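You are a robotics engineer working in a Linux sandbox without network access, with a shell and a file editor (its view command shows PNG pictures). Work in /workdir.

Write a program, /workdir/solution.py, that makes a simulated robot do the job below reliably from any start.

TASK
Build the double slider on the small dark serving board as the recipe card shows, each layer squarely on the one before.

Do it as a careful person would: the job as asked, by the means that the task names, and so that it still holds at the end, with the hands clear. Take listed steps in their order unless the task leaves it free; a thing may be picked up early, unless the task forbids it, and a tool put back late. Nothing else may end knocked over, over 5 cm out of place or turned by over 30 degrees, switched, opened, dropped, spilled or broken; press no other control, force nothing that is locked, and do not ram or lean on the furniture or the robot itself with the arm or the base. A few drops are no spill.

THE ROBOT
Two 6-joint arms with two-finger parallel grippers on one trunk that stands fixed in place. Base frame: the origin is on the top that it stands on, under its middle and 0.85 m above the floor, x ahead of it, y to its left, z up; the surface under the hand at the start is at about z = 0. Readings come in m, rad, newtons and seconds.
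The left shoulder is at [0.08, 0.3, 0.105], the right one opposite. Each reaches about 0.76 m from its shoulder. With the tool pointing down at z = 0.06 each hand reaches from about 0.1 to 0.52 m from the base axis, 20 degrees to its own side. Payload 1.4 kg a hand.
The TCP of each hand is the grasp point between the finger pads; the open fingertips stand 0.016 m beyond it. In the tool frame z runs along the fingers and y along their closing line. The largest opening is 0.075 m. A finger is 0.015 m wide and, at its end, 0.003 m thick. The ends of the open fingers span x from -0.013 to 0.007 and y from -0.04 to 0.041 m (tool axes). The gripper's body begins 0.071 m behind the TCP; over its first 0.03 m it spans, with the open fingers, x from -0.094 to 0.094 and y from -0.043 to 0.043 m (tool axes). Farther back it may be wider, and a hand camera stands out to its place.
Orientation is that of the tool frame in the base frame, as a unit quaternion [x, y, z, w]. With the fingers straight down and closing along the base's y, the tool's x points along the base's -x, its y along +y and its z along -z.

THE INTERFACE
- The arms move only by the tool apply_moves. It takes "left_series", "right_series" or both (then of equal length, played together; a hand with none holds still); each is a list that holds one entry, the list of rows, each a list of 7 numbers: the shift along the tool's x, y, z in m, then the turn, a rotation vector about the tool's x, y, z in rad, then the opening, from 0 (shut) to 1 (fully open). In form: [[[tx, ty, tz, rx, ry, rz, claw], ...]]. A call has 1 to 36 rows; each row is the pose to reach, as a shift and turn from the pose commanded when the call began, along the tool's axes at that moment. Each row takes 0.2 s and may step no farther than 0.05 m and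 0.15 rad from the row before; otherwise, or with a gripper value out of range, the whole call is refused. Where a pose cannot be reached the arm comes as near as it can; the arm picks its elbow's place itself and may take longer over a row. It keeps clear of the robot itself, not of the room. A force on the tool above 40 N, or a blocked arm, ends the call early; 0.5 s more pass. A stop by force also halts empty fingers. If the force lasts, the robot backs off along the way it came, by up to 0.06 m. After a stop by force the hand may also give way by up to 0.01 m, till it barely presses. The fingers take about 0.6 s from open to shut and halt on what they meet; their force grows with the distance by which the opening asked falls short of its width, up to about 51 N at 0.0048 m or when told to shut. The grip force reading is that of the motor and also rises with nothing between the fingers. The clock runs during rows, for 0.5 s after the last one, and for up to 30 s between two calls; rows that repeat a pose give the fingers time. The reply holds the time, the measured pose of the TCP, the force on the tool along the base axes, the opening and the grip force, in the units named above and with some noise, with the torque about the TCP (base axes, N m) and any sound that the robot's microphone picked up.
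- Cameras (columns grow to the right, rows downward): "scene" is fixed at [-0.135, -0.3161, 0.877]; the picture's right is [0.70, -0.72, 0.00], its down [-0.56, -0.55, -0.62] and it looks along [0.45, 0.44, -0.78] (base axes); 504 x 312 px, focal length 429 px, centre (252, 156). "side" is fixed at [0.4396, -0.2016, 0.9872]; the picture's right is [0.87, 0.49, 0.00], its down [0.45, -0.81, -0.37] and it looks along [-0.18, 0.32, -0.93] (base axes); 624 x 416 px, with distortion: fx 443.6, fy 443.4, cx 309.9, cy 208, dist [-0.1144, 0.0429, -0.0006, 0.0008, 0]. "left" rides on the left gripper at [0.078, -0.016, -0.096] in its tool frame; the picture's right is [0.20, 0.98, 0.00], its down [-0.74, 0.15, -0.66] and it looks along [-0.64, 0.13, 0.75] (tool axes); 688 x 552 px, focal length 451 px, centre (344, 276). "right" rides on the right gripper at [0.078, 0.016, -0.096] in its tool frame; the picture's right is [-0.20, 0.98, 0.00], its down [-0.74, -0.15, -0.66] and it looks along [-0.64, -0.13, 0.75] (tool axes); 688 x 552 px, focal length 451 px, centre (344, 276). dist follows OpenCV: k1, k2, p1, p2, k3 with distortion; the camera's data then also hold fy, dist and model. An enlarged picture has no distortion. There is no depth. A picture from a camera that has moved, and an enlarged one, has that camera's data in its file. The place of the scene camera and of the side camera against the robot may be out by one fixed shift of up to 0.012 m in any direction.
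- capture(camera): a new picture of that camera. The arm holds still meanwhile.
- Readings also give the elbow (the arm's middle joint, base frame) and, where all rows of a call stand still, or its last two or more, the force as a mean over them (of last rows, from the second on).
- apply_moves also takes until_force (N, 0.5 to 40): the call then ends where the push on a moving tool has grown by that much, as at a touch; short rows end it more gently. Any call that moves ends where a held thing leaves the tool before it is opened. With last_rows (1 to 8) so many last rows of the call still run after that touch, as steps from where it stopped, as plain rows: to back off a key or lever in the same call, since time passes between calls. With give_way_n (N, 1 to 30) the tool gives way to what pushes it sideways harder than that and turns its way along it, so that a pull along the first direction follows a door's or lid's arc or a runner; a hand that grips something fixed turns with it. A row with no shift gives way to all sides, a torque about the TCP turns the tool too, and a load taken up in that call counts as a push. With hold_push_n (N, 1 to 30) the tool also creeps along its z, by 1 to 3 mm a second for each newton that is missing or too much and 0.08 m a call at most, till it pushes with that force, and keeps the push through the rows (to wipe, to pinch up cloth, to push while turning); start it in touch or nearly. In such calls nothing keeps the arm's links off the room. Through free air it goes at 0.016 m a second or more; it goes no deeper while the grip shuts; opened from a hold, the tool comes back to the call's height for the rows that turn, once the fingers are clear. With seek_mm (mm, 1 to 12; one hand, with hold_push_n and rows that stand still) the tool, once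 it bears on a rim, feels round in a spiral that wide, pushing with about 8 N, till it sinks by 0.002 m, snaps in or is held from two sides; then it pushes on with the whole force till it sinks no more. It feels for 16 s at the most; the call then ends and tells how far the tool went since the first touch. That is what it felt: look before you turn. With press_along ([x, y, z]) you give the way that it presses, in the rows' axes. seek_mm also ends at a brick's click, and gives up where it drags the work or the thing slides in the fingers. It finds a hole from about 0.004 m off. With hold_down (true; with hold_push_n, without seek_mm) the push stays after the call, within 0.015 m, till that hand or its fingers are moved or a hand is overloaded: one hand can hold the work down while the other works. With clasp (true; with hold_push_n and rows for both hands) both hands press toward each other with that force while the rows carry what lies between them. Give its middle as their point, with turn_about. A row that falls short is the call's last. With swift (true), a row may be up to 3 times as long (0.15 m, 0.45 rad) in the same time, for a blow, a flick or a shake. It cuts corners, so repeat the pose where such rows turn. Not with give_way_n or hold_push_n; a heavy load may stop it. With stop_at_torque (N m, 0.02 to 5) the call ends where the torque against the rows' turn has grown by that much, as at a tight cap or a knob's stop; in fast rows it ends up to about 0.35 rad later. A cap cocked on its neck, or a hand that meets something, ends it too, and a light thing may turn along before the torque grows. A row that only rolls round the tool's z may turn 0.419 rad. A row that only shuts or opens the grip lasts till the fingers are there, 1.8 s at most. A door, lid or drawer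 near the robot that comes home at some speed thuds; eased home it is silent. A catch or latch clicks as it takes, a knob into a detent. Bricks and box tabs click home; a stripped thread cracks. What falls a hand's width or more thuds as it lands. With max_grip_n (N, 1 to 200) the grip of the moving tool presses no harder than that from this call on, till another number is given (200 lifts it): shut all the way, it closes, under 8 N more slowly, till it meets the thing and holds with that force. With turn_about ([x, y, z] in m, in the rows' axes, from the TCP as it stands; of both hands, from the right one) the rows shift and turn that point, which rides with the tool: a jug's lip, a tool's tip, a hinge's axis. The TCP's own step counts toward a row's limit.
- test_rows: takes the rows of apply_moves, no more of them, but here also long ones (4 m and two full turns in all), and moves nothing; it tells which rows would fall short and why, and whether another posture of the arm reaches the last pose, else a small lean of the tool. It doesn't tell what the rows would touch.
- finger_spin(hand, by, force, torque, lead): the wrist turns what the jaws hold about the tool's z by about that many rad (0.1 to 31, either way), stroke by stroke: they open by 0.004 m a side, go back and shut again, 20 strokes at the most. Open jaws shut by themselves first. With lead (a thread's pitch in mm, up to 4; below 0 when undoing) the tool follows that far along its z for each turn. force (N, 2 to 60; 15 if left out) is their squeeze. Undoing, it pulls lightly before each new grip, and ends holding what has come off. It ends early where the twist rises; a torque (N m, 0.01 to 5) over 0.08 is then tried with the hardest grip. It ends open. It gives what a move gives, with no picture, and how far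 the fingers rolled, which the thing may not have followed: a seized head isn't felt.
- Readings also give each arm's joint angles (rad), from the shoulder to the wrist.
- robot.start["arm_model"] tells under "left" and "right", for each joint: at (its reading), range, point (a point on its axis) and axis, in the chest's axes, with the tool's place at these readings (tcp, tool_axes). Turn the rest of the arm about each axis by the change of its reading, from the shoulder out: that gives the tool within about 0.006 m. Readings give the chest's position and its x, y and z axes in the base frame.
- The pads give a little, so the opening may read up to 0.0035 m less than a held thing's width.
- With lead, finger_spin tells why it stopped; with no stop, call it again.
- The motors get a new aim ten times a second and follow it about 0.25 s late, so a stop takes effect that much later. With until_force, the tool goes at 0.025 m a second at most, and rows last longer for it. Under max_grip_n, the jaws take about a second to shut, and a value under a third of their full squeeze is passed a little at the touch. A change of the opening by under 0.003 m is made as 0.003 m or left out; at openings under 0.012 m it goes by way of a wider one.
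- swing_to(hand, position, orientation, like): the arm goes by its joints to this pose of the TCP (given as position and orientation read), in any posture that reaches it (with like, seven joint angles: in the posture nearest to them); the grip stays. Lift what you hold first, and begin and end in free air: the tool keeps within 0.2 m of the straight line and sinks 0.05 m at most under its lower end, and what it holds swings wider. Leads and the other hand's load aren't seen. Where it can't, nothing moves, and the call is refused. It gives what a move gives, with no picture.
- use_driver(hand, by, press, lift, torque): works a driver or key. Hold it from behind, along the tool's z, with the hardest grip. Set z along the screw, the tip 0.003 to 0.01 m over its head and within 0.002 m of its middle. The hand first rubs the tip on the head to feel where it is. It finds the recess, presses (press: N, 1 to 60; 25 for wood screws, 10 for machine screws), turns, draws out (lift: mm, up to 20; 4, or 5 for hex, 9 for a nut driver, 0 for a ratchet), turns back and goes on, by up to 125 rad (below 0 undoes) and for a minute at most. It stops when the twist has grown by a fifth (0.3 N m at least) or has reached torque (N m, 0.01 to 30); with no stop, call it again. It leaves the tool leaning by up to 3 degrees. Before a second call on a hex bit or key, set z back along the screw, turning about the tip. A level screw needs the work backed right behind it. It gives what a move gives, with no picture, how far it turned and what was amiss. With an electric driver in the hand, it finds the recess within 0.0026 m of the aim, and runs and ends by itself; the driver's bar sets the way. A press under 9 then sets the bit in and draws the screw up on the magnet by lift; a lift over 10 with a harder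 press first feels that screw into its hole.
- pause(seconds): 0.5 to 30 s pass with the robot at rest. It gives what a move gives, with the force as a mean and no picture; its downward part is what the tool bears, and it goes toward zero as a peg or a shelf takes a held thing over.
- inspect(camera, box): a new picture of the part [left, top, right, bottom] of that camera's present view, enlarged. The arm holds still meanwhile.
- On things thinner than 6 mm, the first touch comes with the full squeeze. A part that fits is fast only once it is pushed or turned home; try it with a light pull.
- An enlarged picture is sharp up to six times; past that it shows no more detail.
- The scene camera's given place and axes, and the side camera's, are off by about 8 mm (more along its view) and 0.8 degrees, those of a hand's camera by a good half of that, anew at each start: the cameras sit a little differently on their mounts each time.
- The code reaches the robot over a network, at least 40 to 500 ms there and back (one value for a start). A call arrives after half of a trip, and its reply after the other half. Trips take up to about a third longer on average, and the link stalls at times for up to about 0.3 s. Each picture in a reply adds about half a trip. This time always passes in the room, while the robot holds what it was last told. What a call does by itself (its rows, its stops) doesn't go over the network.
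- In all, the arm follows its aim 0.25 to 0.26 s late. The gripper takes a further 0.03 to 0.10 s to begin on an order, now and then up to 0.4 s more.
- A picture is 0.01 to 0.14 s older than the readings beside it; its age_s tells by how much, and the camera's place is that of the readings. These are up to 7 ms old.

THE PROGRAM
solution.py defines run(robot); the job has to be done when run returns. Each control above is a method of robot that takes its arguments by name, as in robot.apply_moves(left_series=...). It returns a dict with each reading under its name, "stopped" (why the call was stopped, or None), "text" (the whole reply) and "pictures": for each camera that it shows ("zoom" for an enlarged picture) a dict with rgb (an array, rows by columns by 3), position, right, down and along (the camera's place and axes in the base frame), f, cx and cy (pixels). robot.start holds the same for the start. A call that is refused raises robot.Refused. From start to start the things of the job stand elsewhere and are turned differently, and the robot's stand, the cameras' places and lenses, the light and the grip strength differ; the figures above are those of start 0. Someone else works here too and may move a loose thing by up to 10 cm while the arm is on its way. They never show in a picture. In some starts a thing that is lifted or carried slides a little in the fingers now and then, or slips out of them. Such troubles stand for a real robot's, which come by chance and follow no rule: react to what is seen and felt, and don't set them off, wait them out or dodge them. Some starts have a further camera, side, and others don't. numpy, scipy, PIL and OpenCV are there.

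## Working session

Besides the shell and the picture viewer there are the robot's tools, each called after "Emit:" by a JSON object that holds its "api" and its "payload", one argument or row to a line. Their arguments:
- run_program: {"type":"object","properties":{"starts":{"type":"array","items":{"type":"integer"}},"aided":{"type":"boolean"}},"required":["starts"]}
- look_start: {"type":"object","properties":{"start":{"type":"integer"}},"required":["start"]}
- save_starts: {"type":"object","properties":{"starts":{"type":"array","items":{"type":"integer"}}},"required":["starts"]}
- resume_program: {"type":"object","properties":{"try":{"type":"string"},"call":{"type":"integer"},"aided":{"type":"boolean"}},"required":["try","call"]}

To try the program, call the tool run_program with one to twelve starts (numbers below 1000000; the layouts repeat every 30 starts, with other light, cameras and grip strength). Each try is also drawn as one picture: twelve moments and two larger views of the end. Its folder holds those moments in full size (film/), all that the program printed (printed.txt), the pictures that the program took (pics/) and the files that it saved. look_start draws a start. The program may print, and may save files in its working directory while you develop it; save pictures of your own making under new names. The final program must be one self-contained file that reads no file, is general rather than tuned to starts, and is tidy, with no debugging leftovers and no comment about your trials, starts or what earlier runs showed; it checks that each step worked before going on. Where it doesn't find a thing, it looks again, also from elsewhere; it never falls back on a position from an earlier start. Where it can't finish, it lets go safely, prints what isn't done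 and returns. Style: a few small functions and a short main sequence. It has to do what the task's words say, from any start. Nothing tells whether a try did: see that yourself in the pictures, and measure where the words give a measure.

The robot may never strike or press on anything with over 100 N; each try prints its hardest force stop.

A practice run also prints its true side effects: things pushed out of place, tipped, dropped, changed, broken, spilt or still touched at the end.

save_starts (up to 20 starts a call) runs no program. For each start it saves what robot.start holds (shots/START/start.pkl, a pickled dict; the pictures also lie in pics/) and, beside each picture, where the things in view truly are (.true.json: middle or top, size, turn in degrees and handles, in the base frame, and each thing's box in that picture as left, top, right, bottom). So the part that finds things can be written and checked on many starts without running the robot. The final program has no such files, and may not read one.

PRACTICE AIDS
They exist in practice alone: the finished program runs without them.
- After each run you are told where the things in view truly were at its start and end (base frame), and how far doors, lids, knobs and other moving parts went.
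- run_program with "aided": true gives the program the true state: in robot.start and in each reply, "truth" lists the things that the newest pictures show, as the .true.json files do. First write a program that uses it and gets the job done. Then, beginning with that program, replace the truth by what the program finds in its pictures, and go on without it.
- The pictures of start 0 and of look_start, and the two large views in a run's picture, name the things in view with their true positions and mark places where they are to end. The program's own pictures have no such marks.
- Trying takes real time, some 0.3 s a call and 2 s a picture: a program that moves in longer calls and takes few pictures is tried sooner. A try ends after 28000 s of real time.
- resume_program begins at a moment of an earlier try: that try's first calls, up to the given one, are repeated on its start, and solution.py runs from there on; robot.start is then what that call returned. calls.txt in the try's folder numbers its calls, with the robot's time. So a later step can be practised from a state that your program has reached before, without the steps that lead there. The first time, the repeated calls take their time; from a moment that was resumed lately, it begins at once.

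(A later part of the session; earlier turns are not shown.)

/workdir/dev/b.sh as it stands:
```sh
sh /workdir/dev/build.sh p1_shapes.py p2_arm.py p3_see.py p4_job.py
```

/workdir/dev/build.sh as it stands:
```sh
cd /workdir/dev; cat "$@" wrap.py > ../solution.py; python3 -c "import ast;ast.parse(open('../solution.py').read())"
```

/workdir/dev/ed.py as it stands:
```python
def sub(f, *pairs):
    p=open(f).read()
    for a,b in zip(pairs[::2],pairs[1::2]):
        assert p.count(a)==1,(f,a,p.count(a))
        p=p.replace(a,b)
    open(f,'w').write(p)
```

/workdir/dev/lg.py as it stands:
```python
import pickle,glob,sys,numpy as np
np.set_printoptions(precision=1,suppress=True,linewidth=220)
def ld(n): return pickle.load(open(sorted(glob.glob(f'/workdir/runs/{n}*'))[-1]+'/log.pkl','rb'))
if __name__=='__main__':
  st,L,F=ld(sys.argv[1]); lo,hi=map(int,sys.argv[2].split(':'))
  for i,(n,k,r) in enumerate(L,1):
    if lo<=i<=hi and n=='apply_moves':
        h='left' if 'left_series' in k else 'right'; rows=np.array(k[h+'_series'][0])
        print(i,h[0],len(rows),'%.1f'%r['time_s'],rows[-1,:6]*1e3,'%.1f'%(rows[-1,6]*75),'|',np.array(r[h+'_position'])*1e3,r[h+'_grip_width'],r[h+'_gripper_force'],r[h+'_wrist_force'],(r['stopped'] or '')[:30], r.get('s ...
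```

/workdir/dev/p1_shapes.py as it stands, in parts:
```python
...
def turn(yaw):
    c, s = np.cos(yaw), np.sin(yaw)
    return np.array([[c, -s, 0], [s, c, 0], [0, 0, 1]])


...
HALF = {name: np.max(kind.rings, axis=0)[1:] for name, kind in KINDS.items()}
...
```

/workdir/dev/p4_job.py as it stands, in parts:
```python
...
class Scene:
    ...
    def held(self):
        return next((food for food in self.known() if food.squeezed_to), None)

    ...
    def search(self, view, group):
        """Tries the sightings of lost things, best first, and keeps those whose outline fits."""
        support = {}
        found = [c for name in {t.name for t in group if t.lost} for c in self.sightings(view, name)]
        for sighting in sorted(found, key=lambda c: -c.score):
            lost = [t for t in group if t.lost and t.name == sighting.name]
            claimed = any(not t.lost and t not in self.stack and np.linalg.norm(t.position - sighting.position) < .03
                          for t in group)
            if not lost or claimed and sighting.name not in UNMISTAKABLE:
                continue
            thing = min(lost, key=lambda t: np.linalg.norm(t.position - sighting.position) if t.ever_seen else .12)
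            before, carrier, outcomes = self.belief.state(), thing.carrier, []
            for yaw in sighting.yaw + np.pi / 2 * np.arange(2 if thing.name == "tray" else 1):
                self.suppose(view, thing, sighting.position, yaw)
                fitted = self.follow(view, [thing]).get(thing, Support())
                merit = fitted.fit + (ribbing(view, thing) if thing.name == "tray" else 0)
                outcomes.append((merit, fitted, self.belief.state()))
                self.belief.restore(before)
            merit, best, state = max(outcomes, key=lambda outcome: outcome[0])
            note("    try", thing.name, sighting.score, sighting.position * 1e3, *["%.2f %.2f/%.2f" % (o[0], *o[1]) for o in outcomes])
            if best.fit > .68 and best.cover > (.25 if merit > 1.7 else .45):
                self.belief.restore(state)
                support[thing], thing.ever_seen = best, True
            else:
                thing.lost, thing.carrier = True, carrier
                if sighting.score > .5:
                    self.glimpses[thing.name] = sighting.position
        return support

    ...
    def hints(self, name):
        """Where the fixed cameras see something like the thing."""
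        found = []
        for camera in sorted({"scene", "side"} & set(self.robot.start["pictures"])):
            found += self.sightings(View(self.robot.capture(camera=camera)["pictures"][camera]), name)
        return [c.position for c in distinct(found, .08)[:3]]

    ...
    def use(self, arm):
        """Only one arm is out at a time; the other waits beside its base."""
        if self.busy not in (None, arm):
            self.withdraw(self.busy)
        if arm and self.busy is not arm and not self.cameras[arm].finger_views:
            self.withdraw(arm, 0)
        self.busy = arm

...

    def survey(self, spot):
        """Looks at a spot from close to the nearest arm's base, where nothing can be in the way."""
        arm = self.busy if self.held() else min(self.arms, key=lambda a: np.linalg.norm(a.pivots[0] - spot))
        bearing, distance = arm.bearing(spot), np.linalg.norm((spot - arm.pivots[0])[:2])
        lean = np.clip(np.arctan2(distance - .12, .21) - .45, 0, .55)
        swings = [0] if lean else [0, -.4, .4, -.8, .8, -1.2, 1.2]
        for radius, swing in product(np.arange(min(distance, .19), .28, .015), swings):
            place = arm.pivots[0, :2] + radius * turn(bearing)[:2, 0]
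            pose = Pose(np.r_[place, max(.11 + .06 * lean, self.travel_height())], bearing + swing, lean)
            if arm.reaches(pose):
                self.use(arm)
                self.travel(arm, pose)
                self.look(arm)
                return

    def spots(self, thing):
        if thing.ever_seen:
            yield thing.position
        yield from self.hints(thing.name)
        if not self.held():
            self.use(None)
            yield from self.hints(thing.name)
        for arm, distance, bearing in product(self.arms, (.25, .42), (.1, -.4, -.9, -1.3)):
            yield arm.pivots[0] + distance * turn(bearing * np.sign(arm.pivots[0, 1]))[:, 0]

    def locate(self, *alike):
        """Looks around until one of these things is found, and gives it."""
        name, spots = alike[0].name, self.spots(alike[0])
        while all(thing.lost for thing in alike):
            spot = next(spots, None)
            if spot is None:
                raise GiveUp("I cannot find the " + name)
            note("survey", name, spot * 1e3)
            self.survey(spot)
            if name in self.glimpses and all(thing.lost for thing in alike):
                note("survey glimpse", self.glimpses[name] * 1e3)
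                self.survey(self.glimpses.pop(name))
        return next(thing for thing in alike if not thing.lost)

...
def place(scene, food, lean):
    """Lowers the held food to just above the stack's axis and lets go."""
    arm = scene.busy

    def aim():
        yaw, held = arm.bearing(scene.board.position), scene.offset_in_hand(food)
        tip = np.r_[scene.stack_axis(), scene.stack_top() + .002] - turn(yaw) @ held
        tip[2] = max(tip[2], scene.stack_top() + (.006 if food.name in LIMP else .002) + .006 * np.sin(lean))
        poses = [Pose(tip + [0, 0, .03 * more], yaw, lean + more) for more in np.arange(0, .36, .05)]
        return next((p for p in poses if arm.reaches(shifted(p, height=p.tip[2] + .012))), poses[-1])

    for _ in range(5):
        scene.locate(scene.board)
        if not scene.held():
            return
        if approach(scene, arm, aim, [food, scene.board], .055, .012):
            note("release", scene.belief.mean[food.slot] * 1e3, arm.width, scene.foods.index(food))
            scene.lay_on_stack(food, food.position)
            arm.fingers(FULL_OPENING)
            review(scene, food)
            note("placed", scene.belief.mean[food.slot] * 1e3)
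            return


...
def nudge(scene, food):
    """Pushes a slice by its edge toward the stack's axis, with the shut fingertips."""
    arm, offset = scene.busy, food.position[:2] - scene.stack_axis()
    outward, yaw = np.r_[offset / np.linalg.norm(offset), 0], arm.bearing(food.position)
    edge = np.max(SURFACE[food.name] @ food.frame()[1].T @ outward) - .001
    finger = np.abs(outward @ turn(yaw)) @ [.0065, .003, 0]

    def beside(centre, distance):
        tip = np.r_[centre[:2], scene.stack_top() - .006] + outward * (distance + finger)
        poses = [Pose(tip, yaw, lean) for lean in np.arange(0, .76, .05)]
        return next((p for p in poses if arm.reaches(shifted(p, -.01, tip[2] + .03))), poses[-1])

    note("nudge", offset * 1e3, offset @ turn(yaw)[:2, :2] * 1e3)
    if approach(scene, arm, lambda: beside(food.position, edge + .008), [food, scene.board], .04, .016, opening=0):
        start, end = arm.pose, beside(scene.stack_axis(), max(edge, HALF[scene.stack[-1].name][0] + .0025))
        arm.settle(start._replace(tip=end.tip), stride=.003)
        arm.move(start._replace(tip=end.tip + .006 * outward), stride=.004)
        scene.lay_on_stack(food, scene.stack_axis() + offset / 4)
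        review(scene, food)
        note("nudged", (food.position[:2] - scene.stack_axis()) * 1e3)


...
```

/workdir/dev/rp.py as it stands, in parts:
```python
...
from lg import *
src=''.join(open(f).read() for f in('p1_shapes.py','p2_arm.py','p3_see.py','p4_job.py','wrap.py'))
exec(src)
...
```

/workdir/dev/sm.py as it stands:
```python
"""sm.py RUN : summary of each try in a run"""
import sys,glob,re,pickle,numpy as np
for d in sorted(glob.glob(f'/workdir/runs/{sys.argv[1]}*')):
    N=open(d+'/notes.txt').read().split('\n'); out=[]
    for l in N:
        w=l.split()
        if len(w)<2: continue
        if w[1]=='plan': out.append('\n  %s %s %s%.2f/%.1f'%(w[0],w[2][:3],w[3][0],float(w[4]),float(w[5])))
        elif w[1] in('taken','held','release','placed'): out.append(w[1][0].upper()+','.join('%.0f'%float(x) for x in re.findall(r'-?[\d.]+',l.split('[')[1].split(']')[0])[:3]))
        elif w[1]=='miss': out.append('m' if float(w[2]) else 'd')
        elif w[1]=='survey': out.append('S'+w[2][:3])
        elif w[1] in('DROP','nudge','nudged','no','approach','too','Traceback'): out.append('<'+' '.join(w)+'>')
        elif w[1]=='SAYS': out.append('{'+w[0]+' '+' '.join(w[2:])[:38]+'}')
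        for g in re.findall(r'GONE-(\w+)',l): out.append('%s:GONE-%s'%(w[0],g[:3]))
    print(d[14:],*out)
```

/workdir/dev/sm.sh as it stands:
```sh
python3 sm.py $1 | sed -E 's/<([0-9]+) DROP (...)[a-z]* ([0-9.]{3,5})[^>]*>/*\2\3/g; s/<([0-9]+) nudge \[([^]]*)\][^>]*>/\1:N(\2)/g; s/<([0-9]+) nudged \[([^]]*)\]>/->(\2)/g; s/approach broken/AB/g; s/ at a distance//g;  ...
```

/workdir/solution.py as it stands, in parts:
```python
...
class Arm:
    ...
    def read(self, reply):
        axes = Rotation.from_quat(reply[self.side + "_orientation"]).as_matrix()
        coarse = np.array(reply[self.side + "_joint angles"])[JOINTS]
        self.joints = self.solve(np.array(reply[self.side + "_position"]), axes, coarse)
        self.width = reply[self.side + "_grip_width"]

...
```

```bash
cd /workdir/dev; python3 - <<'E'
from ed import sub
sub('p4_job.py',
'''            if best.fit > .68 and best.cover > (.25 if merit > 1.7 else .45):
''','''            clear = merit > (.85 if thing is self.board else 1.7)
            if best.fit > .68 and best.cover > (.3 if clear else .45):
''',
'''    def survey(self, spot):
        """Looks at a spot from close to the nearest arm's base, where nothing can be in the way."""
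        arm = self.busy if self.held() else min(self.arms, key=lambda a: np.linalg.norm(a.pivots[0] - spot))
        bearing, distance = arm.bearing(spot), np.linalg.norm((spot - arm.pivots[0])[:2])
        lean = np.clip(np.arctan2(distance - .12, .21) - .45, 0, .55)
        swings = [0] if lean else [0, -.4, .4, -.8, .8, -1.2, 1.2]
        for radius, swing in product(np.arange(min(distance, .19), .28, .015), swings):
''','''    def survey(self, spot):
        """Looks at a spot with the nearest hand, or to either side of it with a hand that hides its own view."""
        if self.held():
            for aside in (.14, -.14):
                self.look_at(self.busy, spot + aside * turn(self.busy.bearing(spot))[:, 1])
        else:
            self.look_at(min(self.arms, key=lambda a: np.linalg.norm(a.pivots[0] - spot)), spot)

    def look_at(self, arm, spot):
        """Takes the picture from close to the arm's base, where nothing can be in the way."""
        bearing, distance = arm.bearing(spot), np.linalg.norm((spot - arm.pivots[0])[:2])
        nearest = min(distance, np.clip(distance - .24, .19, .27))
        lean = np.clip(np.arctan2(distance - nearest + .07, .21) - .45, 0, .55)
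        swings = [0] if lean else [0, -.4, .4, -.8, .8, -1.2, 1.2]
        for radius, swing in product(np.arange(nearest, .28, .015), swings):
''',
'''        if not self.held():
            self.use(None)
            yield from self.hints(thing.name)
        for arm''','''        if self.held():
            return
        self.use(None)
        yield from self.hints(thing.name)
        for arm''',
'''        """Looks around until one of these things is found, and gives it."""
''','''        """Looks around until one of these things is found, and gives it. With a full hand it may give None."""
''',
'''            if spot is None:
                raise''','''            if spot is None and self.held():
                return None
            if spot is None:
                raise''',
'''        scene.locate(scene.board)
        if not scene.held():
            return
''','''        if not (scene.locate(scene.board) and scene.held()):
            return
''',
'edge + .008), [food, scene.board], .04','edge + .008), [food], .04',
'max(edge, HALF[scene.stack[-1].name][0] + .0025))','max(edge - .002, HALF[scene.stack[-1].name][0] + .0025))')
E
grep -n "merit > 1.7\|clear" p4_job.py | head; sh b.sh; python3 rp.py 035_start39 30 24
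```

```text
110:            clear = merit > (.85 if thing is self.board else 1.7)
111:            if best.fit > .68 and best.cover > (.3 if clear else .45):
262:def hand_is_clear(scene, pose):
284:        cost = abs(wrap(yaw - bearing)) - 200 * room.max() - 100 * min(arm.clearance(hand_outline(pose)), .015)
300:                for pose in [p for p in grip_poses(scene, arm, food, lean) if hand_is_clear(scene, p)][:8]:
343:    note("plan", food.name, arm.side, pose.lean, wrap(pose.yaw - arm.bearing(pose.tip)), arm.clearance(hand_outline(pose)))
393:    """Rises clear of the stack and looks at how its top layer lies."""
24 taken [ 0.2  0.  -2.7 -0. ] 0.0511 0
26     fill 1
26   look r hee 1.00/0.73 cro 1.00/0.24 boa 0.62/0.28 pat 1.00/1.00 pat 0.93/0.77 che 1.00/0.14 tra 0.88/0.42 tra 1.00/0.09
28     fill 1
28     try board 0.40313956 [444.  34.   0.] 0.94 0.94/0.38
28   look r hee 1.00/0.74 cro 0.88/0.34 che 1.00/0.09 boa 0.94/0.38 GONE-board 0.25/0.77
30     fill 1
30     try cheddar 0.45124438 [154.  66.  12.] 1.00 1.00/0.36
30     try cheddar 0.4235151 [352.  -6.  12.] 0.60 0.60/0.37
30   look r hee 1.00/0.74 cro 0.71/1.00 pat 1.00/0.30 pat 0.95/1.00 che 0.87/1.00 let 0.72/1.00 tra 0.91/0.48 tra 1.00/0.46
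```

```bash
cd /workdir/dev; python3 - <<'E'
from ed import sub
sub('p4_job.py',
'''            clear = merit > (.85 if thing is self.board else 1.7)
            if best.fit > .68 and best.cover > (.3 if clear else .45):
''','''            enough = .25 if merit > 1.7 else .33 if thing is self.board and merit > .85 else .45
            if best.fit > .68 and best.cover > enough:
''')
E
sh b.sh; python3 -c "import ast;ast.parse(open('/workdir/solution.py').read())"
```

```text
(no output)
```

Emit:
{"api": "run_program", "payload": {
  "starts": [39,37,40,41,42,43,45]
}}

```text
start 39: the program ran to its end; ended at 743 s after 513 calls; force stops 4, the hardest at 52 N; side effects: slider leaf is still touched; picture: runs/036_start39/film.png
truly, at the start (base frame, m): slider heel middle [0.26, -0.115, 0.012]; lettuce leaf middle [0.238, 0.129, 0.013], its own corners [[0.217, 0.157, 0.013], [0.211, 0.107, 0.013], [0.258, 0.102, 0.013], [0.265, 0.15, 0.013]], 100% lying open; tomato slice middle [0.149, 0.141, 0.017]; slider patty middle [0.264, -0.195, 0.011]; slider patty middle [0.355, -0.187, 0.01]; cheddar slice middle [0.139, 0.061, 0.013], its own corners [[0.116, 0.091, 0.013], [0.109, 0.038, 0.013], [0.162, 0.031, 0.013], [0.168, 0.084, 0.013]], 100% lying open; cheddar slice middle [0.228, 0.05, 0.013], its own corners [[0.203, 0.078, 0.013], [0.2, 0.025, 0.013], [0.253, 0.021, 0.013], [0.256, 0.075, 0.013]], 100% lying open; slider crown middle [0.35, -0.112, 0.015]; serving board middle [0.377, 0.026, 0.01], turned 3.0 degrees; bun tray middle [0.307, -0.152, 0.006], turned -88.0 degrees; garnish tray middle [0.188, 0.095, 0.006], turned -97.0 degrees; recipe card middle [0.604, 0.055, 0.133], turned -91.0 degrees
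truly, at the end (base frame, m): slider heel middle [0.502, -0.115, 0.028]; lettuce leaf middle [0.418, -0.041, 0.003], its own corners [[0.394, -0.015, 0.001], [0.395, -0.063, 0.014], [0.44, -0.066, 0.002], [0.442, -0.018, 0.001]], 100% lying open; tomato slice middle [0.149, 0.14, 0.017]; slider patty middle [0.264, -0.195, 0.011]; slider patty middle [0.355, -0.187, 0.01]; cheddar slice middle [0.138, 0.061, 0.013], its own corners [[0.116, 0.091, 0.013], [0.109, 0.038, 0.013], [0.161, 0.031, 0.013], [0.168, 0.084, 0.013]], 100% lying open; cheddar slice middle [0.228, 0.049, 0.013], its own corners [[0.203, 0.077, 0.013], [0.2, 0.025, 0.013], [0.253, 0.021, 0.013], [0.256, 0.075, 0.013]], 100% lying open; slider crown middle [0.35, -0.112, 0.015]; serving board middle [0.494, -0.117, 0.01], turned 20.0 degrees; bun tray middle [0.307, -0.152, 0.006], turned -88.0 degrees; recipe card middle [0.651, 0.036, 0.133], turned -82.0 degrees; garnish tray middle [0.188, 0.095, 0.006], turned -97.0 degrees
Not done: the lettuce will not sit squarely on the stack. Still to be stacked: lettuce, tomato, patty, cheddar, patty, cheddar, crown.

start 37: the program ran to its end; ended at 420 s after 241 calls; force stops 0; side effects: none; picture: runs/036_start37/film.png
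truly, at the start (base frame, m): slider heel middle [0.278, -0.222, 0.012]; lettuce leaf middle [0.317, 0.185, 0.013], its own corners [[0.292, 0.21, 0.013], [0.294, 0.159, 0.013], [0.342, 0.161, 0.013], [0.34, 0.21, 0.013]], 100% lying open; tomato slice middle [0.228, 0.182, 0.017]; slider patty middle [0.277, -0.303, 0.011]; slider patty middle [0.369, -0.301, 0.01]; cheddar slice middle [0.23, 0.102, 0.013], its own corners [[0.202, 0.128, 0.013], [0.204, 0.075, 0.013], [0.257, 0.076, 0.013], [0.256, 0.13, 0.013]], 100% lying open; cheddar slice middle [0.32, 0.105, 0.013], its own corners [[0.291, 0.129, 0.013], [0.296, 0.076, 0.013], [0.349, 0.081, 0.013], [0.344, 0.134, 0.013]], 100% lying open; slider crown middle [0.369, -0.225, 0.015]; serving board middle [0.274, -0.064, 0.01], turned 104.0 degrees; bun tray middle [0.322, -0.263, 0.006], turned -92.0 degrees; garnish tray middle [0.274, 0.144, 0.006], turned -88.0 degrees; recipe card middle [0.653, -0.033, 0.133], turned -90.0 degrees
truly, at the end (base frame, m): slider heel middle [0.274, -0.064, 0.027]; lettuce leaf middle [0.271, -0.065, 0.036], its own corners [[0.237, -0.056, 0.035], [0.263, -0.099, 0.036], [0.303, -0.073, 0.036], [0.278, -0.032, 0.036]], 100% lying open; tomato slice middle [0.273, -0.063, 0.041]; slider patty middle [0.277, -0.065, 0.053]; slider patty middle [0.275, -0.064, 0.067]; cheddar slice middle [0.275, -0.064, 0.06], its own corners [[0.239, -0.055, 0.06], [0.266, -0.1, 0.059], [0.312, -0.073, 0.059], [0.284, -0.027, 0.059]], 100% lying open; cheddar slice middle [0.275, -0.066, 0.075], its own corners [[0.239, -0.057, 0.073], [0.266, -0.102, 0.075], [0.312, -0.075, 0.075], [0.284, -0.029, 0.075]], 100% lying open; slider crown middle [0.274, -0.066, 0.087]; serving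 board middle [0.274, -0.064, 0.01], turned 104.0 degrees; bun tray middle [0.322, -0.263, 0.006], turned -92.0 degrees; garnish tray middle [0.274, 0.143, 0.006], turned -88.0 degrees

start 40: the program ran to its end; ended at 431 s after 252 calls; force stops 0; side effects: none; picture: runs/036_start40/film.png
truly, at the start (base frame, m): slider heel middle [0.216, -0.166, 0.012]; lettuce leaf middle [0.314, 0.224, 0.013], its own corners [[0.29, 0.25, 0.013], [0.289, 0.2, 0.013], [0.337, 0.2, 0.013], [0.338, 0.248, 0.013]], 100% lying open; tomato slice middle [0.224, 0.227, 0.017]; slider patty middle [0.215, -0.246, 0.011]; slider patty middle [0.307, -0.244, 0.01]; cheddar slice middle [0.222, 0.147, 0.013], its own corners [[0.196, 0.174, 0.013], [0.195, 0.121, 0.013], [0.248, 0.119, 0.013], [0.249, 0.173, 0.013]], 100% lying open; cheddar slice middle [0.312, 0.144, 0.013], its own corners [[0.284, 0.17, 0.013], [0.287, 0.117, 0.013], [0.34, 0.119, 0.013], [0.337, 0.172, 0.013]], 100% lying open; slider crown middle [0.307, -0.168, 0.015]; serving board middle [0.287, -0.019, 0.01], turned 16.0 degrees; bun tray middle [0.26, -0.206, 0.006], turned -91.0 degrees; garnish tray middle [0.268, 0.186, 0.006], turned -92.0 degrees; recipe card middle [0.496, -0.018, 0.133], turned -86.0 degrees
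truly, at the end (base frame, m): slider heel middle [0.289, -0.016, 0.027]; lettuce leaf middle [0.288, -0.015, 0.036], its own corners [[0.254, -0.007, 0.035], [0.282, -0.05, 0.036], [0.321, -0.023, 0.036], [0.295, 0.018, 0.036]], 100% lying open; tomato slice middle [0.289, -0.015, 0.041]; slider patty middle [0.289, -0.018, 0.068]; slider patty middle [0.29, -0.014, 0.052]; cheddar slice middle [0.289, -0.017, 0.075], its own corners [[0.252, -0.012, 0.075], [0.284, -0.054, 0.074], [0.326, -0.022, 0.074], [0.293, 0.02, 0.074]], 100% lying open; cheddar slice middle [0.289, -0.018, 0.06], its own corners [[0.252, -0.012, 0.059], [0.284, -0.055, 0.058], [0.327, -0.024, 0.059], [0.295, 0.02, 0.06]], 100% lying open; slider crown middle [0.288, -0.018, 0.087]; serving board middle [0.287, -0.019, 0.01], turned 16.0 degrees; bun tray middle [0.26, -0.206, 0.006], turned -91.0 degrees; garnish tray middle [0.27, 0.186, 0.006], turned -91.0 degrees; recipe card middle [0.496, -0.018, 0.133], turned -86.0 degrees

start 41: the program ran to its end; ended at 517 s after 266 calls; force stops 0; side effects: none; picture: runs/036_start41/film.png
truly, at the start (base frame, m): slider heel middle [0.272, -0.217, 0.012]; lettuce leaf middle [0.329, 0.209, 0.013], its own corners [[0.297, 0.224, 0.013], [0.314, 0.177, 0.013], [0.359, 0.194, 0.013], [0.343, 0.239, 0.013]], 100% lying open; tomato slice middle [0.244, 0.179, 0.017]; slider patty middle [0.269, -0.297, 0.011]; slider patty middle [0.36, -0.298, 0.01]; cheddar slice middle [0.271, 0.103, 0.013], its own corners [[0.237, 0.119, 0.013], [0.255, 0.069, 0.013], [0.305, 0.087, 0.013], [0.287, 0.137, 0.013]], 100% lying open; cheddar slice middle [0.356, 0.133, 0.013], its own corners [[0.321, 0.147, 0.013],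 [0.342, 0.099, 0.013], [0.391, 0.119, 0.013], [0.369, 0.169, 0.013]], 100% lying open; slider crown middle [0.362, -0.222, 0.015]; serving board middle [0.317, -0.085, 0.01], turned 88.0 degrees; bun tray middle [0.315, -0.259, 0.006], turned -93.0 degrees; garnish tray middle [0.3, 0.156, 0.006], turned -71.0 degrees; recipe card middle [0.62, -0.006, 0.133], turned -103.0 degrees
truly, at the end (base frame, m): slider heel middle [0.316, -0.086, 0.027]; lettuce leaf middle [0.313, -0.085, 0.036], its own corners [[0.278, -0.081, 0.035], [0.311, -0.12, 0.035], [0.347, -0.089, 0.036], [0.316, -0.052, 0.036]], 100% lying open; tomato slice middle [0.317, -0.089, 0.041]; slider patty middle [0.318, -0.087, 0.053]; slider patty middle [0.316, -0.085, 0.067]; cheddar slice middle [0.315, -0.083, 0.06], its own corners [[0.278, -0.075, 0.059], [0.307, -0.119, 0.059], [0.352, -0.091, 0.06], [0.323, -0.046, 0.058]], 100% lying open; cheddar slice middle [0.319, -0.089, 0.075], its own corners [[0.282, -0.082, 0.075], [0.312, -0.126, 0.073], [0.356, -0.096, 0.074], [0.326, -0.052, 0.075]], 100% lying open; slider crown middle [0.315, -0.086, 0.087]; serving board middle [0.317, -0.085, 0.01], turned 88.0 degrees; bun tray middle [0.315, -0.259, 0.006], turned -93.0 degrees; garnish tray middle [0.302, 0.156, 0.006], turned -70.0 degrees

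start 42: the program ran to its end; ended at 526 s after 272 calls; force stops 0; side effects: none; picture: runs/036_start42/film.png
truly, at the start (base frame, m): slider heel middle [0.225, -0.106, 0.012]; lettuce leaf middle [0.458, 0.239, 0.013], its own corners [[0.433, 0.265, 0.013], [0.433, 0.214, 0.013], [0.481, 0.215, 0.013], [0.482, 0.264, 0.013]], 100% lying open; tomato slice middle [0.368, 0.24, 0.017]; slider patty middle [0.23, -0.187, 0.011]; slider patty middle [0.321, -0.179, 0.01]; cheddar slice middle [0.368, 0.16, 0.013], its own corners [[0.341, 0.186, 0.013], [0.341, 0.133, 0.013], [0.394, 0.133, 0.013], [0.394, 0.186, 0.013]], 100% lying open; cheddar slice middle [0.458, 0.159, 0.013], its own corners [[0.429, 0.184, 0.013], [0.433, 0.131, 0.013], [0.486, 0.134, 0.013], [0.483, 0.188, 0.013]], 100% lying open; slider crown middle [0.316, -0.103, 0.015]; serving board middle [0.303, 0.03, 0.01], turned -90.0 degrees; garnish tray middle [0.413, 0.199, 0.006], turned -90.0 degrees; bun tray middle [0.272, -0.144, 0.006], turned -88.0 degrees; recipe card middle [0.642, -0.015, 0.133], turned -92.0 degrees
truly, at the end (base frame, m): slider heel middle [0.304, 0.031, 0.027]; lettuce leaf middle [0.304, 0.032, 0.036], its own corners [[0.269, 0.031, 0.036], [0.306, -0.003, 0.036], [0.338, 0.032, 0.036], [0.303, 0.066, 0.036]], 100% lying open; tomato slice middle [0.304, 0.031, 0.041]; slider patty middle [0.305, 0.03, 0.053]; slider patty middle [0.304, 0.031, 0.067]; cheddar slice middle [0.309, 0.03, 0.06], its own corners [[0.271, 0.033, 0.06], [0.307, -0.007, 0.059], [0.346, 0.028, 0.058], [0.311, 0.068, 0.059]], 100% lying open; cheddar slice middle [0.308, 0.026, 0.075], its own corners [[0.27, 0.027, 0.075], [0.308, -0.011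, 0.073], [0.346, 0.026, 0.073], [0.308, 0.064, 0.075]], 100% lying open; slider crown middle [0.302, 0.031, 0.087]; serving board middle [0.303, 0.03, 0.01], turned -90.0 degrees; bun tray middle [0.272, -0.144, 0.006], turned -88.0 degrees; garnish tray middle [0.414, 0.199, 0.006], turned -90.0 degrees

start 43: the program ran to its end; ended at 451 s after 236 calls; force stops 0; side effects: none; picture: runs/036_start43/film.png
truly, at the start (base frame, m): slider heel middle [0.374, -0.342, 0.012]; lettuce leaf middle [0.153, -0.038, 0.013], its own corners [[0.118, -0.041, 0.013], [0.158, -0.072, 0.013], [0.187, -0.034, 0.013], [0.148, -0.004, 0.013]], 100% lying open; tomato slice middle [0.098, -0.109, 0.017]; slider patty middle [0.433, -0.397, 0.011]; slider patty middle [0.493, -0.328, 0.01]; cheddar slice middle [0.161, -0.158, 0.013], its own corners [[0.124, -0.162, 0.013], [0.165, -0.195, 0.013], [0.198, -0.153, 0.013], [0.156, -0.12, 0.013]], 100% lying open; cheddar slice middle [0.216, -0.087, 0.013], its own corners [[0.179, -0.094, 0.013], [0.223, -0.123, 0.013], [0.253, -0.08, 0.013], [0.209, -0.05, 0.013]], 100% lying open; slider crown middle [0.437, -0.277, 0.015]; serving board middle [0.299, -0.224, 0.01], turned -45.0 degrees; bun tray middle [0.433, -0.336, 0.006], turned -44.0 degrees; recipe card middle [0.482, -0.041, 0.133], turned -37.0 degrees; garnish tray middle [0.157, -0.098, 0.006], turned -38.0 degrees
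truly, at the end (base frame, m): slider heel middle [0.299, -0.224, 0.027]; lettuce leaf middle [0.3, -0.226, 0.036], its own corners [[0.319, -0.195, 0.035], [0.27, -0.209, 0.036], [0.283, -0.255, 0.036], [0.33, -0.242, 0.035]], 100% lying open; tomato slice middle [0.297, -0.224, 0.041]; slider patty middle [0.302, -0.222, 0.052]; slider patty middle [0.296, -0.223, 0.067]; cheddar slice middle [0.3, -0.224, 0.075], its own corners [[0.32, -0.192, 0.074], [0.268, -0.205, 0.074], [0.28, -0.256, 0.075], [0.332, -0.244, 0.073]], 100% lying open; cheddar slice middle [0.301, -0.223, 0.059], its own corners [[0.286, -0.257, 0.059], [0.335, -0.237, 0.059], [0.316, -0.188, 0.058], [0.266, -0.208, 0.059]], 100% lying open; slider crown middle [0.298, -0.224, 0.087]; serving board middle [0.299, -0.224, 0.01], turned -45.0 degrees; bun tray middle [0.433, -0.336, 0.006], turned -44.0 degrees; recipe card middle [0.482, -0.041, 0.133], turned -37.0 degrees; garnish tray middle [0.157, -0.097, 0.006], turned -38.0 degrees

start 45: the program ran to its end; ended at 484 s after 270 calls; force stops 0; side effects: none; picture: runs/036_start45/film.png
truly, at the start (base frame, m): slider heel middle [0.227, -0.211, 0.012]; lettuce leaf middle [0.326, 0.155, 0.013], its own corners [[0.31, 0.186, 0.013], [0.295, 0.138, 0.013], [0.341, 0.125, 0.013], [0.356, 0.171, 0.013]], 100% lying open; tomato slice middle [0.24, 0.181, 0.017]; slider patty middle [0.227, -0.291, 0.011]; slider patty middle [0.318, -0.288, 0.01]; cheddar slice middle [0.216, 0.105, 0.013], its own corners [[0.199, 0.138, 0.013], [0.183, 0.088, 0.013], [0.234, 0.072, 0.013], [0.25, 0.123, 0.013]], 100% lying open; cheddar slice middle [0.302, 0.078, 0.013], its own corners [[0.282, 0.11, 0.013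], [0.27, 0.059, 0.013], [0.322, 0.046, 0.013], [0.334, 0.098, 0.013]], 100% lying open; slider crown middle [0.317, -0.212, 0.015]; serving board middle [0.39, -0.076, 0.01], turned -1.0 degrees; bun tray middle [0.271, -0.25, 0.006], turned -91.0 degrees; garnish tray middle [0.271, 0.13, 0.006], turned -107.0 degrees; recipe card middle [0.606, -0.069, 0.133], turned -82.0 degrees
truly, at the end (base frame, m): lettuce leaf middle [0.383, -0.072, 0.035], its own corners [[0.348, -0.076, 0.034], [0.388, -0.107, 0.036], [0.417, -0.069, 0.036], [0.379, -0.039, 0.035]], 100% lying open; tomato slice middle [0.389, -0.074, 0.041]; slider patty middle [0.391, -0.076, 0.052]; slider patty middle [0.391, -0.073, 0.067]; cheddar slice middle [0.393, -0.078, 0.075], its own corners [[0.356, -0.078, 0.075], [0.393, -0.115, 0.071], [0.431, -0.078, 0.074], [0.394, -0.04, 0.074]], 100% lying open; cheddar slice middle [0.393, -0.075, 0.059], its own corners [[0.356, -0.074, 0.059], [0.393, -0.112, 0.059], [0.431, -0.076, 0.059], [0.394, -0.037, 0.058]], 100% lying open; slider crown middle [0.391, -0.073, 0.087]; serving board middle [0.39, -0.076, 0.01], turned -1.0 degrees; bun tray middle [0.271, -0.25, 0.006], turned -91.0 degrees; garnish tray middle [0.273, 0.129, 0.006], turned -107.0 degrees; recipe card middle [0.606, -0.069, 0.133], turned -82.0 degrees
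```

```bash
cd /workdir/dev; grep -v "fill\|look" ../runs/036_start39/notes.txt | cut -c1-130 | head -90; grep -n "stopped" ../runs/036_start39/calls.txt | head; sh sm.sh 036
```

```text
2 survey heel [ 262. -122.    4.]
5     try patty 0.9628172 [ 270. -166.    4.] 1.00 1.00/1.00
5     try heel 0.8393942 [274. -78.   4.] 0.97 0.97/0.97
5     try patty 0.70754385 [ 366. -156.    4.] 1.00 1.00/0.62
5     try cheddar 0.6636239 [370. -74.  12.] 0.44 0.44/1.00
5     try crown 0.64632595 [362. -78.   4.] 1.00 1.00/1.00
5     try tray 0.750631 [ 376. -132.    0.] 0.57 0.57/0.59 0.43 0.43/0.51
5     try tray 0.694561 [ 314. -134.    0.] 0.95 0.95/0.82 0.66 0.66/0.75
5     try tray 0.6152585 [ 378. -126.    0.] 0.28 0.28/0.30 0.26 0.26/0.32
7 survey board [380.  20.   0.]
11     try board 0.5313244 [384.  40.   0.] 0.96 0.96/0.95
11     try cheddar 0.9833321 [234.  56.  12.] 0.98 0.98/1.00
11     try lettuce 0.89241844 [246. 134.  12.] 1.00 1.00/0.63
11     try tray 0.4658229 [214. 104.   0.] 0.62 0.62/0.39 2.00 1.00/0.33
11 plan heel right 0.05 0 0.1132
17   miss 0.0234 [-1.   1.2  1. ]
19   miss 0 [ 0.6 -0.1 -0.3]
19 arrived [ 0.5  0.3 -0.3]
20 taken [ 0.2  0.  -3.4  0. ] 0.05 0
22 held [-2.1 -0.  -3.3  1.7] 0.05
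28 approach broken 0.012
28 survey board [385.1  32.6  -0. ]
30     try board 0.35589948 [386.  60.   0.] 0.00 0.00/0.00
30     try cheddar 0.9833234 [146.  68.  12.] 0.95 0.95/1.00
30     try tomato 0.7429701 [158. 150.  12.] 0.96 0.96/1.00
32     try board 0.48968378 [400.  46.   0.] 0.90 0.90/0.95
38     try board 0.49755543 [448.  86.   0.] 0.94 0.94/0.61
38 approach broken 0.012
44   miss 0.012 [ -3.2 -13.5 -14. ]
48   miss 0.012 [-11.4  -0.2 -22.5]
52   miss 0.012 [-3.4  0.6 -7.8]
56     try board 0.51683426 [450.  94.   0.] 0.92 0.92/0.46
56 approach broken 0.012
61   miss 0.012 [-2.2  7.8  0.6]
65   miss 0.012 [-0.6  1.8 -4.5]
69   miss 0.012 [ 3.7 -2.6  9.9]
71   miss 0.012 [-0.3 -2.7 -3.3]
73 SAYS stopped in row 9 (right hand): the arm was blocked (hand on something outside); the commanded pose is now the measured one
74   miss 0 [ -4.4   0.6 -10.4]
76 SAYS right hand out of reach, approached as far as the arm can: row 4 (row 4: joint 3 at its end (1 is at the shoulder); short 
77   miss 0 [-2.4  0.8 -8.2]
77 arrived [-2.2 -1.2 -8.2]
83   miss 0.012 [-14.6   0.6 -17.4]
87   miss 0.012 [ -5.3   0.3 -18.4]
90   miss 0.012 [0.9 0.6 0.9]
94   miss 0 [ -6.3   0.  -12.1]
98   miss 0 [-15.4  -9.1 -13.1]
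98 arrived [ -4.3 -17.4 -13.1]
101 survey heel [ 265.3 -108.     6.7]
103     try heel 0.98021185 [ 272. -112.    4.] 1.00 1.00/1.00
103 plan heel right 0.35 0 0.08997
110   miss 0.0215 [-4.3 -0.2 -6.2]
114   miss 0.0215 [-0.8 -0.1  2.3]
118   miss 0 [1.8 0.  3.1]
122   miss 0 [ 1.1 -0.1  3.3]
122 arrived [0.8 0.7 3.3]
122 plan heel right 0.3 0 0.09299
129   miss 0.02193 [-8.5 -0.3 -1.2]
132   miss 0.02193 [-0.7 -0.2 -0.8]
136   miss 0 [ 1.5 -0.3  1.1]
136 arrived [1.3 0.7 1.1]
137 taken [-0.4  0.  -6.1  0. ] 0.0511 0
139 held [-3.3 -0.  -6.7  0.5] 0.0511
141     try board 0.57273996 [420.  94.   0.] 0.80 0.80/0.69
141 approach broken at a distance
147   miss 0.012 [ -4.    8.  -10.8]
151     try board 0.73938036 [430.  96.   0.] 0.89 0.89/0.54
151 approach broken 0.012
157   miss 0.012 [2.1 3.4 1.6]
161   miss 0.012 [-2.   3.8 -3.4]
165   miss 0.012 [3.  3.8 3.5]
169   miss 0.012 [4.1 3.  6.3]
173   miss 0 [-0.3 -1.3  3.1]
177   miss 0 [ 2.1 -1.9  7.2]
177 arrived [2.8 0.2 7.2]
183   miss 0.012 [-4.2  2.1 -1.2]
187   miss 0.012 [-0.8  1.9  0.3]
191   miss 0.012 [-0.   0.8  5.4]
195   miss 0.012 [-2.8  2.6 -0.2]
199   miss 0 [-1.7 -0.1 -0.3]
199 arrived [-1.  -1.3 -0.3]
199 release [ -5.8   0.1  -3.4 -12.1] 0.0511 0
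202 placed [  2.5  -1.2  18.2 848.1]
202 stacked 0
202 plan lettuce left 0.15 -0.955 0.1126
210   miss 0.008603 [-4.2 -0.6 -2.7]
214   miss 0.008603 [-3.1 -0.9 -0.6]
218   miss 0.008603 [-0.9  0.1  1.3]
221   miss 0 [-0.3  1.   0.6]
221 arrived [1.  0.2 0.6]
036_start37 Shee Sboa 
  9 hee r0.00/0.3 m d T0,0,-4 H-1,-0,-4 m d R-1,-0,-4 P-0,-0,20 Slet 
  39 let l0.15/-1.1 m m d T-1,-0,-0 H-1,0,0 m m d R-1,0,0 P-3,-1,35 
  72 tom l0.10/0.6 m m d T0,0,-2 H-0,0,-2 m d R1,0,-1 P0,1,38 
  102 pat r0.00/-0.0 m d T1,0,-3 H0,-0,-2 m d R-1,-0,-1 P2,-0,46 
  129 che l0.15/-0.7 m d T-1,-0,-0 H-1,-0,-0 m d R-1,0,0 P2,-1,59 
  157 pat r0.00/-0.0 m d T-0,0,-3 H-2,-0,-3 m m d R-2,-0,-2 P1,-2,61 
  182 che l0.15/-0.8 m m d T-0,0,0 H-0,-0,0 m d R-0,-0,0 {214 left hand out of reach, approached as } P2,-3,74 
  216 cro r0.00/0.5 m d T-0,-0,-2 H-1,-0,-2 m d R-1,-0,-0 P3,-1,76
036_start39 Shee Sboa 
  11 hee r0.05/0.0 m d T0,0,-3 H-2,-0,-3 28:GONE-boa <28 AB 0.012> Sboa 38:GONE-boa <38 AB 0.012> m m m 56:GONE-boa <56 AB 0.012> m m m m {73 stopped in row 9 (right hand): the arm} d {76 right hand out of reach, approached as} d m m m d d Shee 
  103 hee r0.35/0.0 m m d d 
  122 hee r0.30/0.0 m m d T-0,0,-6 H-3,-0,-7 141:GONE-boa <141 AB> m 151:GONE-boa <151 AB 0.012> m m m m d d m m m m d R-6,0,-3 P2,-1,18 
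  202 let l0.15/-1.0 m m m d T1,-0,-0 229:GONE-tra H1,-0,-0 231:GONE-boa <231 AB> Sboa Sboa Sgli Slet Sboa Sgli {254 right hand out of reach, approached as} Sboa {258 stopped in row 3 (right hand): the for} Sboa 
  264 let l0.15/-0.9 m m m m d {left} T2,-0,0 H2,-0,0 m m m {309 stopped in row 4 (left hand): the forc} m d d {322 stopped in row 4 (left hand): the forc} m m m m d d m m m 361:GONE-let <361 AB 0.012> 
  361 let r0.15/0.0 {362 stopped in row 11 (left hand): the for} {363 right hand out of reach, approached as} {366 right hand out of reach, approached as} m {368 right hand out of reach, approached as} m {370 right hand out of reach, approached as} m {372 right hand out of reach, approached as} m {374 right hand out of reach, approached as} d {376 right hand out of reach, approached as} d 
  377 let r0.15/1.5 {378 right hand out of reach, approached as} {381 right hand out of reach, approached as} m {383 right hand out of reach, approached as} m {385 right hand out of reach, approached as} m {387 right hand out of reach, approached as} m {389 right hand out of reach, approached as} d {391 right hand out of reach, approached as} d 
  392 let r0.15/1.5 {393 right hand out of reach, approached as} {396 right hand out of reach, approached as} m {398 right hand out of reach, approached as} m {400 right hand out of reach, approached as} m {402 right hand out of reach, approached as} m {404 right hand out of reach, approached as} d {406 right hand out of reach, approached as} d 
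  407 let r0.15/-0.1 {408 right hand out of reach, approached as} {411 right hand out of reach, approached as} m {413 right hand out of reach, approached as} m {415 right hand out of reach, approached as} m {417 right hand out of reach, approached as} m {419 right hand out of reach, approached as} d {421 right hand out of reach, approached as} d 
  422 let r0.15/-0.2 {423 right hand out of reach, approached as} {426 right hand out of reach, approached as} m {428 right hand out of reach, approached as} m {430 right hand out of reach, approached as} m {432 right hand out of reach, approached as} m {434 right hand out of reach, approached as} d {436 right hand out of reach, approached as} d 
  437 let r0.15/-0.2 {438 right hand out of reach, approached as} {441 right hand out of reach, approached as} m {443 right hand out of reach, approached as} m {445 right hand out of reach, approached as} m {447 right hand out of reach, approached as} m {449 right hand out of reach, approached as} d {451 right hand out of reach, approached as} d 
  452 let r0.15/-0.2 {453 right hand out of reach, approached as} {456 right hand out of reach, approached as} m {458 right hand out of reach, approached as} m {460 right hand out of reach, approached as} m {462 right hand out of reach, approached as} m {464 right hand out of reach, approached as} d {466 right hand out of reach, approached as} d 
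  467 let r0.15/-0.2 {468 right hand out of reach, approached as} {471 right hand out of reach, approached as} m {473 right hand out of reach, approached as} m {475 right hand out of reach, approached as} m {477 right hand out of reach, approached as} m {479 right hand out of reach, approached as} d {481 right hand out of reach, approached as} d 
  482 let r0.15/-0.3 {483 right hand out of reach, approached as} {486 right hand out of reach, approached as} m {488 right hand out of reach, approached as} m {490 right hand out of reach, approached as} m {492 right hand out of reach, approached as} m {494 right hand out of reach, approached as} d {496 right hand out of reach, approached as} d 
  497 let r0.15/1.3 {498 right hand out of reach, approached as} {501 right hand out of reach, approached as} m {503 right hand out of reach, approached as} m {505 right hand out of reach, approached as} m {507 right hand out of reach, approached as} m {509 right hand out of reach, approached as} d {511 right hand out of reach, approached as} d
036_start40 Shee 
  5 hee r0.00/0.0 m d T-2,-0,-4 H-2,0,-4 m d R-3,0,-2 P2,2,20 Slet 
  34 let l0.15/-1.3 m m d T2,-0,-0 H2,0,0 m d R2,0,0 P-2,0,35 64:N(-3.3 -2.7) m m d ->(-1.2 0.2) 
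  80 tom l0.00/0.4 m d T0,-0,-1 H-1,0,-1 m d R3,1,-3 P4,2,38 
  104 pat r0.00/-0.0 m m d T0,-0,-4 H-2,0,-4 m d R-2,1,-2 P3,4,46 
  133 che l0.15/-1.0 m d T2,0,-0 H2,-0,-0 m m d R2,0,0 P3,1,59 
  168 pat r0.00/0.6 m d T0,-0,-1 H-2,0,-2 m d R-1,0,-1 P2,4,61 
  192 che l0.15/-0.9 m d T-1,-0,-0 H-1,-0,0 m d R-1,-0,0 P3,1,74 
  224 cro r0.00/0.3 m d T1,-0,-2 H-0,-0,-1 m m d R2,-0,0 P4,2,76
036_start41 Shee 
  5 hee r0.00/0.1 m d T1,-0,-4 H-1,-0,-4 m m d R-1,-0,-3 P-1,-1,20 Slet 
  34 let l0.15/-0.9 m m d T1,0,-0 H1,0,0 m m d R1,-0,0 P-3,-1,35 
  70 tom l0.10/0.8 m d T1,0,-0 H1,0,-0 m d R4,0,-1 P1,-4,38 
  96 pat r0.00/-0.0 m d T0,-0,-2 H-1,-0,-2 m d R-2,-0,-0 P-0,-2,46 
  118 che l0.15/-0.5 m d {left} T-2,0,0 H-2,0,0 m d d R-2,0,0 P0,-8,58 151:N( 0.7 -6.6) m m d d ->(-1.3 4.1) 
  174 pat r0.00/-0.0 m m d T-1,-0,-3 H-4,0,-3 m m d R-4,0,0 P-1,-2,60 
  207 che l0.15/-0.7 m d T0,0,0 H1,-0,0 m d R1,-0,0 P3,-4,73 
  238 cro r0.00/0.4 m d T-0,0,-2 H-1,0,-1 m d R-0,-0,-0 P1,1,75
036_start42 Shee 
  5 hee r0.00/0.0 m d T-2,-0,-6 H-3,-0,-5 m m m d R-4,0,-4 P1,-0,20 Slet 
  46 let l0.15/-1.4 m m d {left} T1,-0,0 H1,0,0 m d R1,0,0 P-2,-2,35 79:N(-3.7 -2.2) m m d ->(-0.5 -0.3) 
  95 tom l0.00/0.2 m d T-1,0,-3 H-1,-0,-3 m d R2,0,-6 P2,0,38 
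  118 pat r0.00/0.1 m m d T-0,0,-2 H-3,0,-2 m d R-3,0,-1 P1,2,46 
  151 che l0.15/-1.2 m d T-2,-0,0 H-2,-0,-0 m m d R-2,-0,-0 P6,0,59 
  180 pat r0.05/0.2 m m d T-0,0,-2 H-1,0,-2 m m m d R-2,1,0 P1,-0,60 
  212 che l0.15/-1.2 m d T-1,-0,0 H-1,-0,-0 m m d R-1,0,-0 P4,-3,74 
  245 cro r0.10/0.1 m d T-0,-0,-2 H-1,-0,-1 m d R-2,-0,-1 P2,2,76
036_start43 Shee Sboa 
  9 hee r0.00/0.0 m d T1,0,-4 H-1,0,-4 m d R-2,0,-4 P1,-0,20 Slet 
  40 let r0.15/1.2 m d T-1,0,0 H-1,-0,0 m d R-1,-0,0 P2,1,35 
  70 tom r0.00/-0.4 m m d T0,-0,-0 H-1,0,-0 m m d R2,-0,-1 P-1,-2,37 
  98 pat r0.00/0.0 m d d T-0,0,-2 H-3,-0,-2 m d R-4,0,0 P1,2,45 
  127 che r0.15/-1.6 m d T0,0,-0 H0,-0,0 m m d R0,0,0 P1,3,57 
  153 pat r0.15/0.0 m d T-2,-0,-4 H-3,0,-3 m d d R-6,0,0 P0,-1,60 
  180 che r0.15/1.5 m d T2,-0,0 H2,-0,0 m m d R2,0,0 P2,2,72 
  210 cro r0.05/-0.3 m d T-0,0,-2 H-1,-0,-1 m d R-0,-0,-0 P3,2,74
036_start45 Shee Sboa 
  9 hee r0.00/0.1 m d T2,0,-2 H1,-0,-2 m m d R0,-0,-2 P0,2,20 Slet 
  40 let l0.15/-1.4 m m d T0,0,0 H0,0,0 m d d R0,0,0 P-7,5,36 76:N(-6.5 3.7) <79 AB> 79:N(-6.6 3.7) <82 AB> 82:N(-6.7 3.7) <85 AB> 
  85 tom l0.25/0.2 m d T-0,0,-2 H-1,0,-2 m m m m d R0,0,-2 P-1,2,38 
  123 pat r0.00/0.6 m d T-0,-0,-4 H-3,0,-4 m d R-3,0,-3 P0,2,46 
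  151 che l0.15/-1.1 m d T0,0,0 H0,0,0 m d R0,-0,0 P3,1,59 
  178 pat r0.00/-0.0 m d T-0,-0,-3 H-2,0,-3 m d R-3,0,-2 P0,1,61 
  201 che l0.20/-1.0 m d T-0,-0,-0 H-0,-0,0 m m d d R-0,-0,-0 P2,-2,74 
  242 cro r0.05/0.3 m d T-2,0,-2 H-2,-0,-1 m d d R-0,0,0 P3,4,76
```

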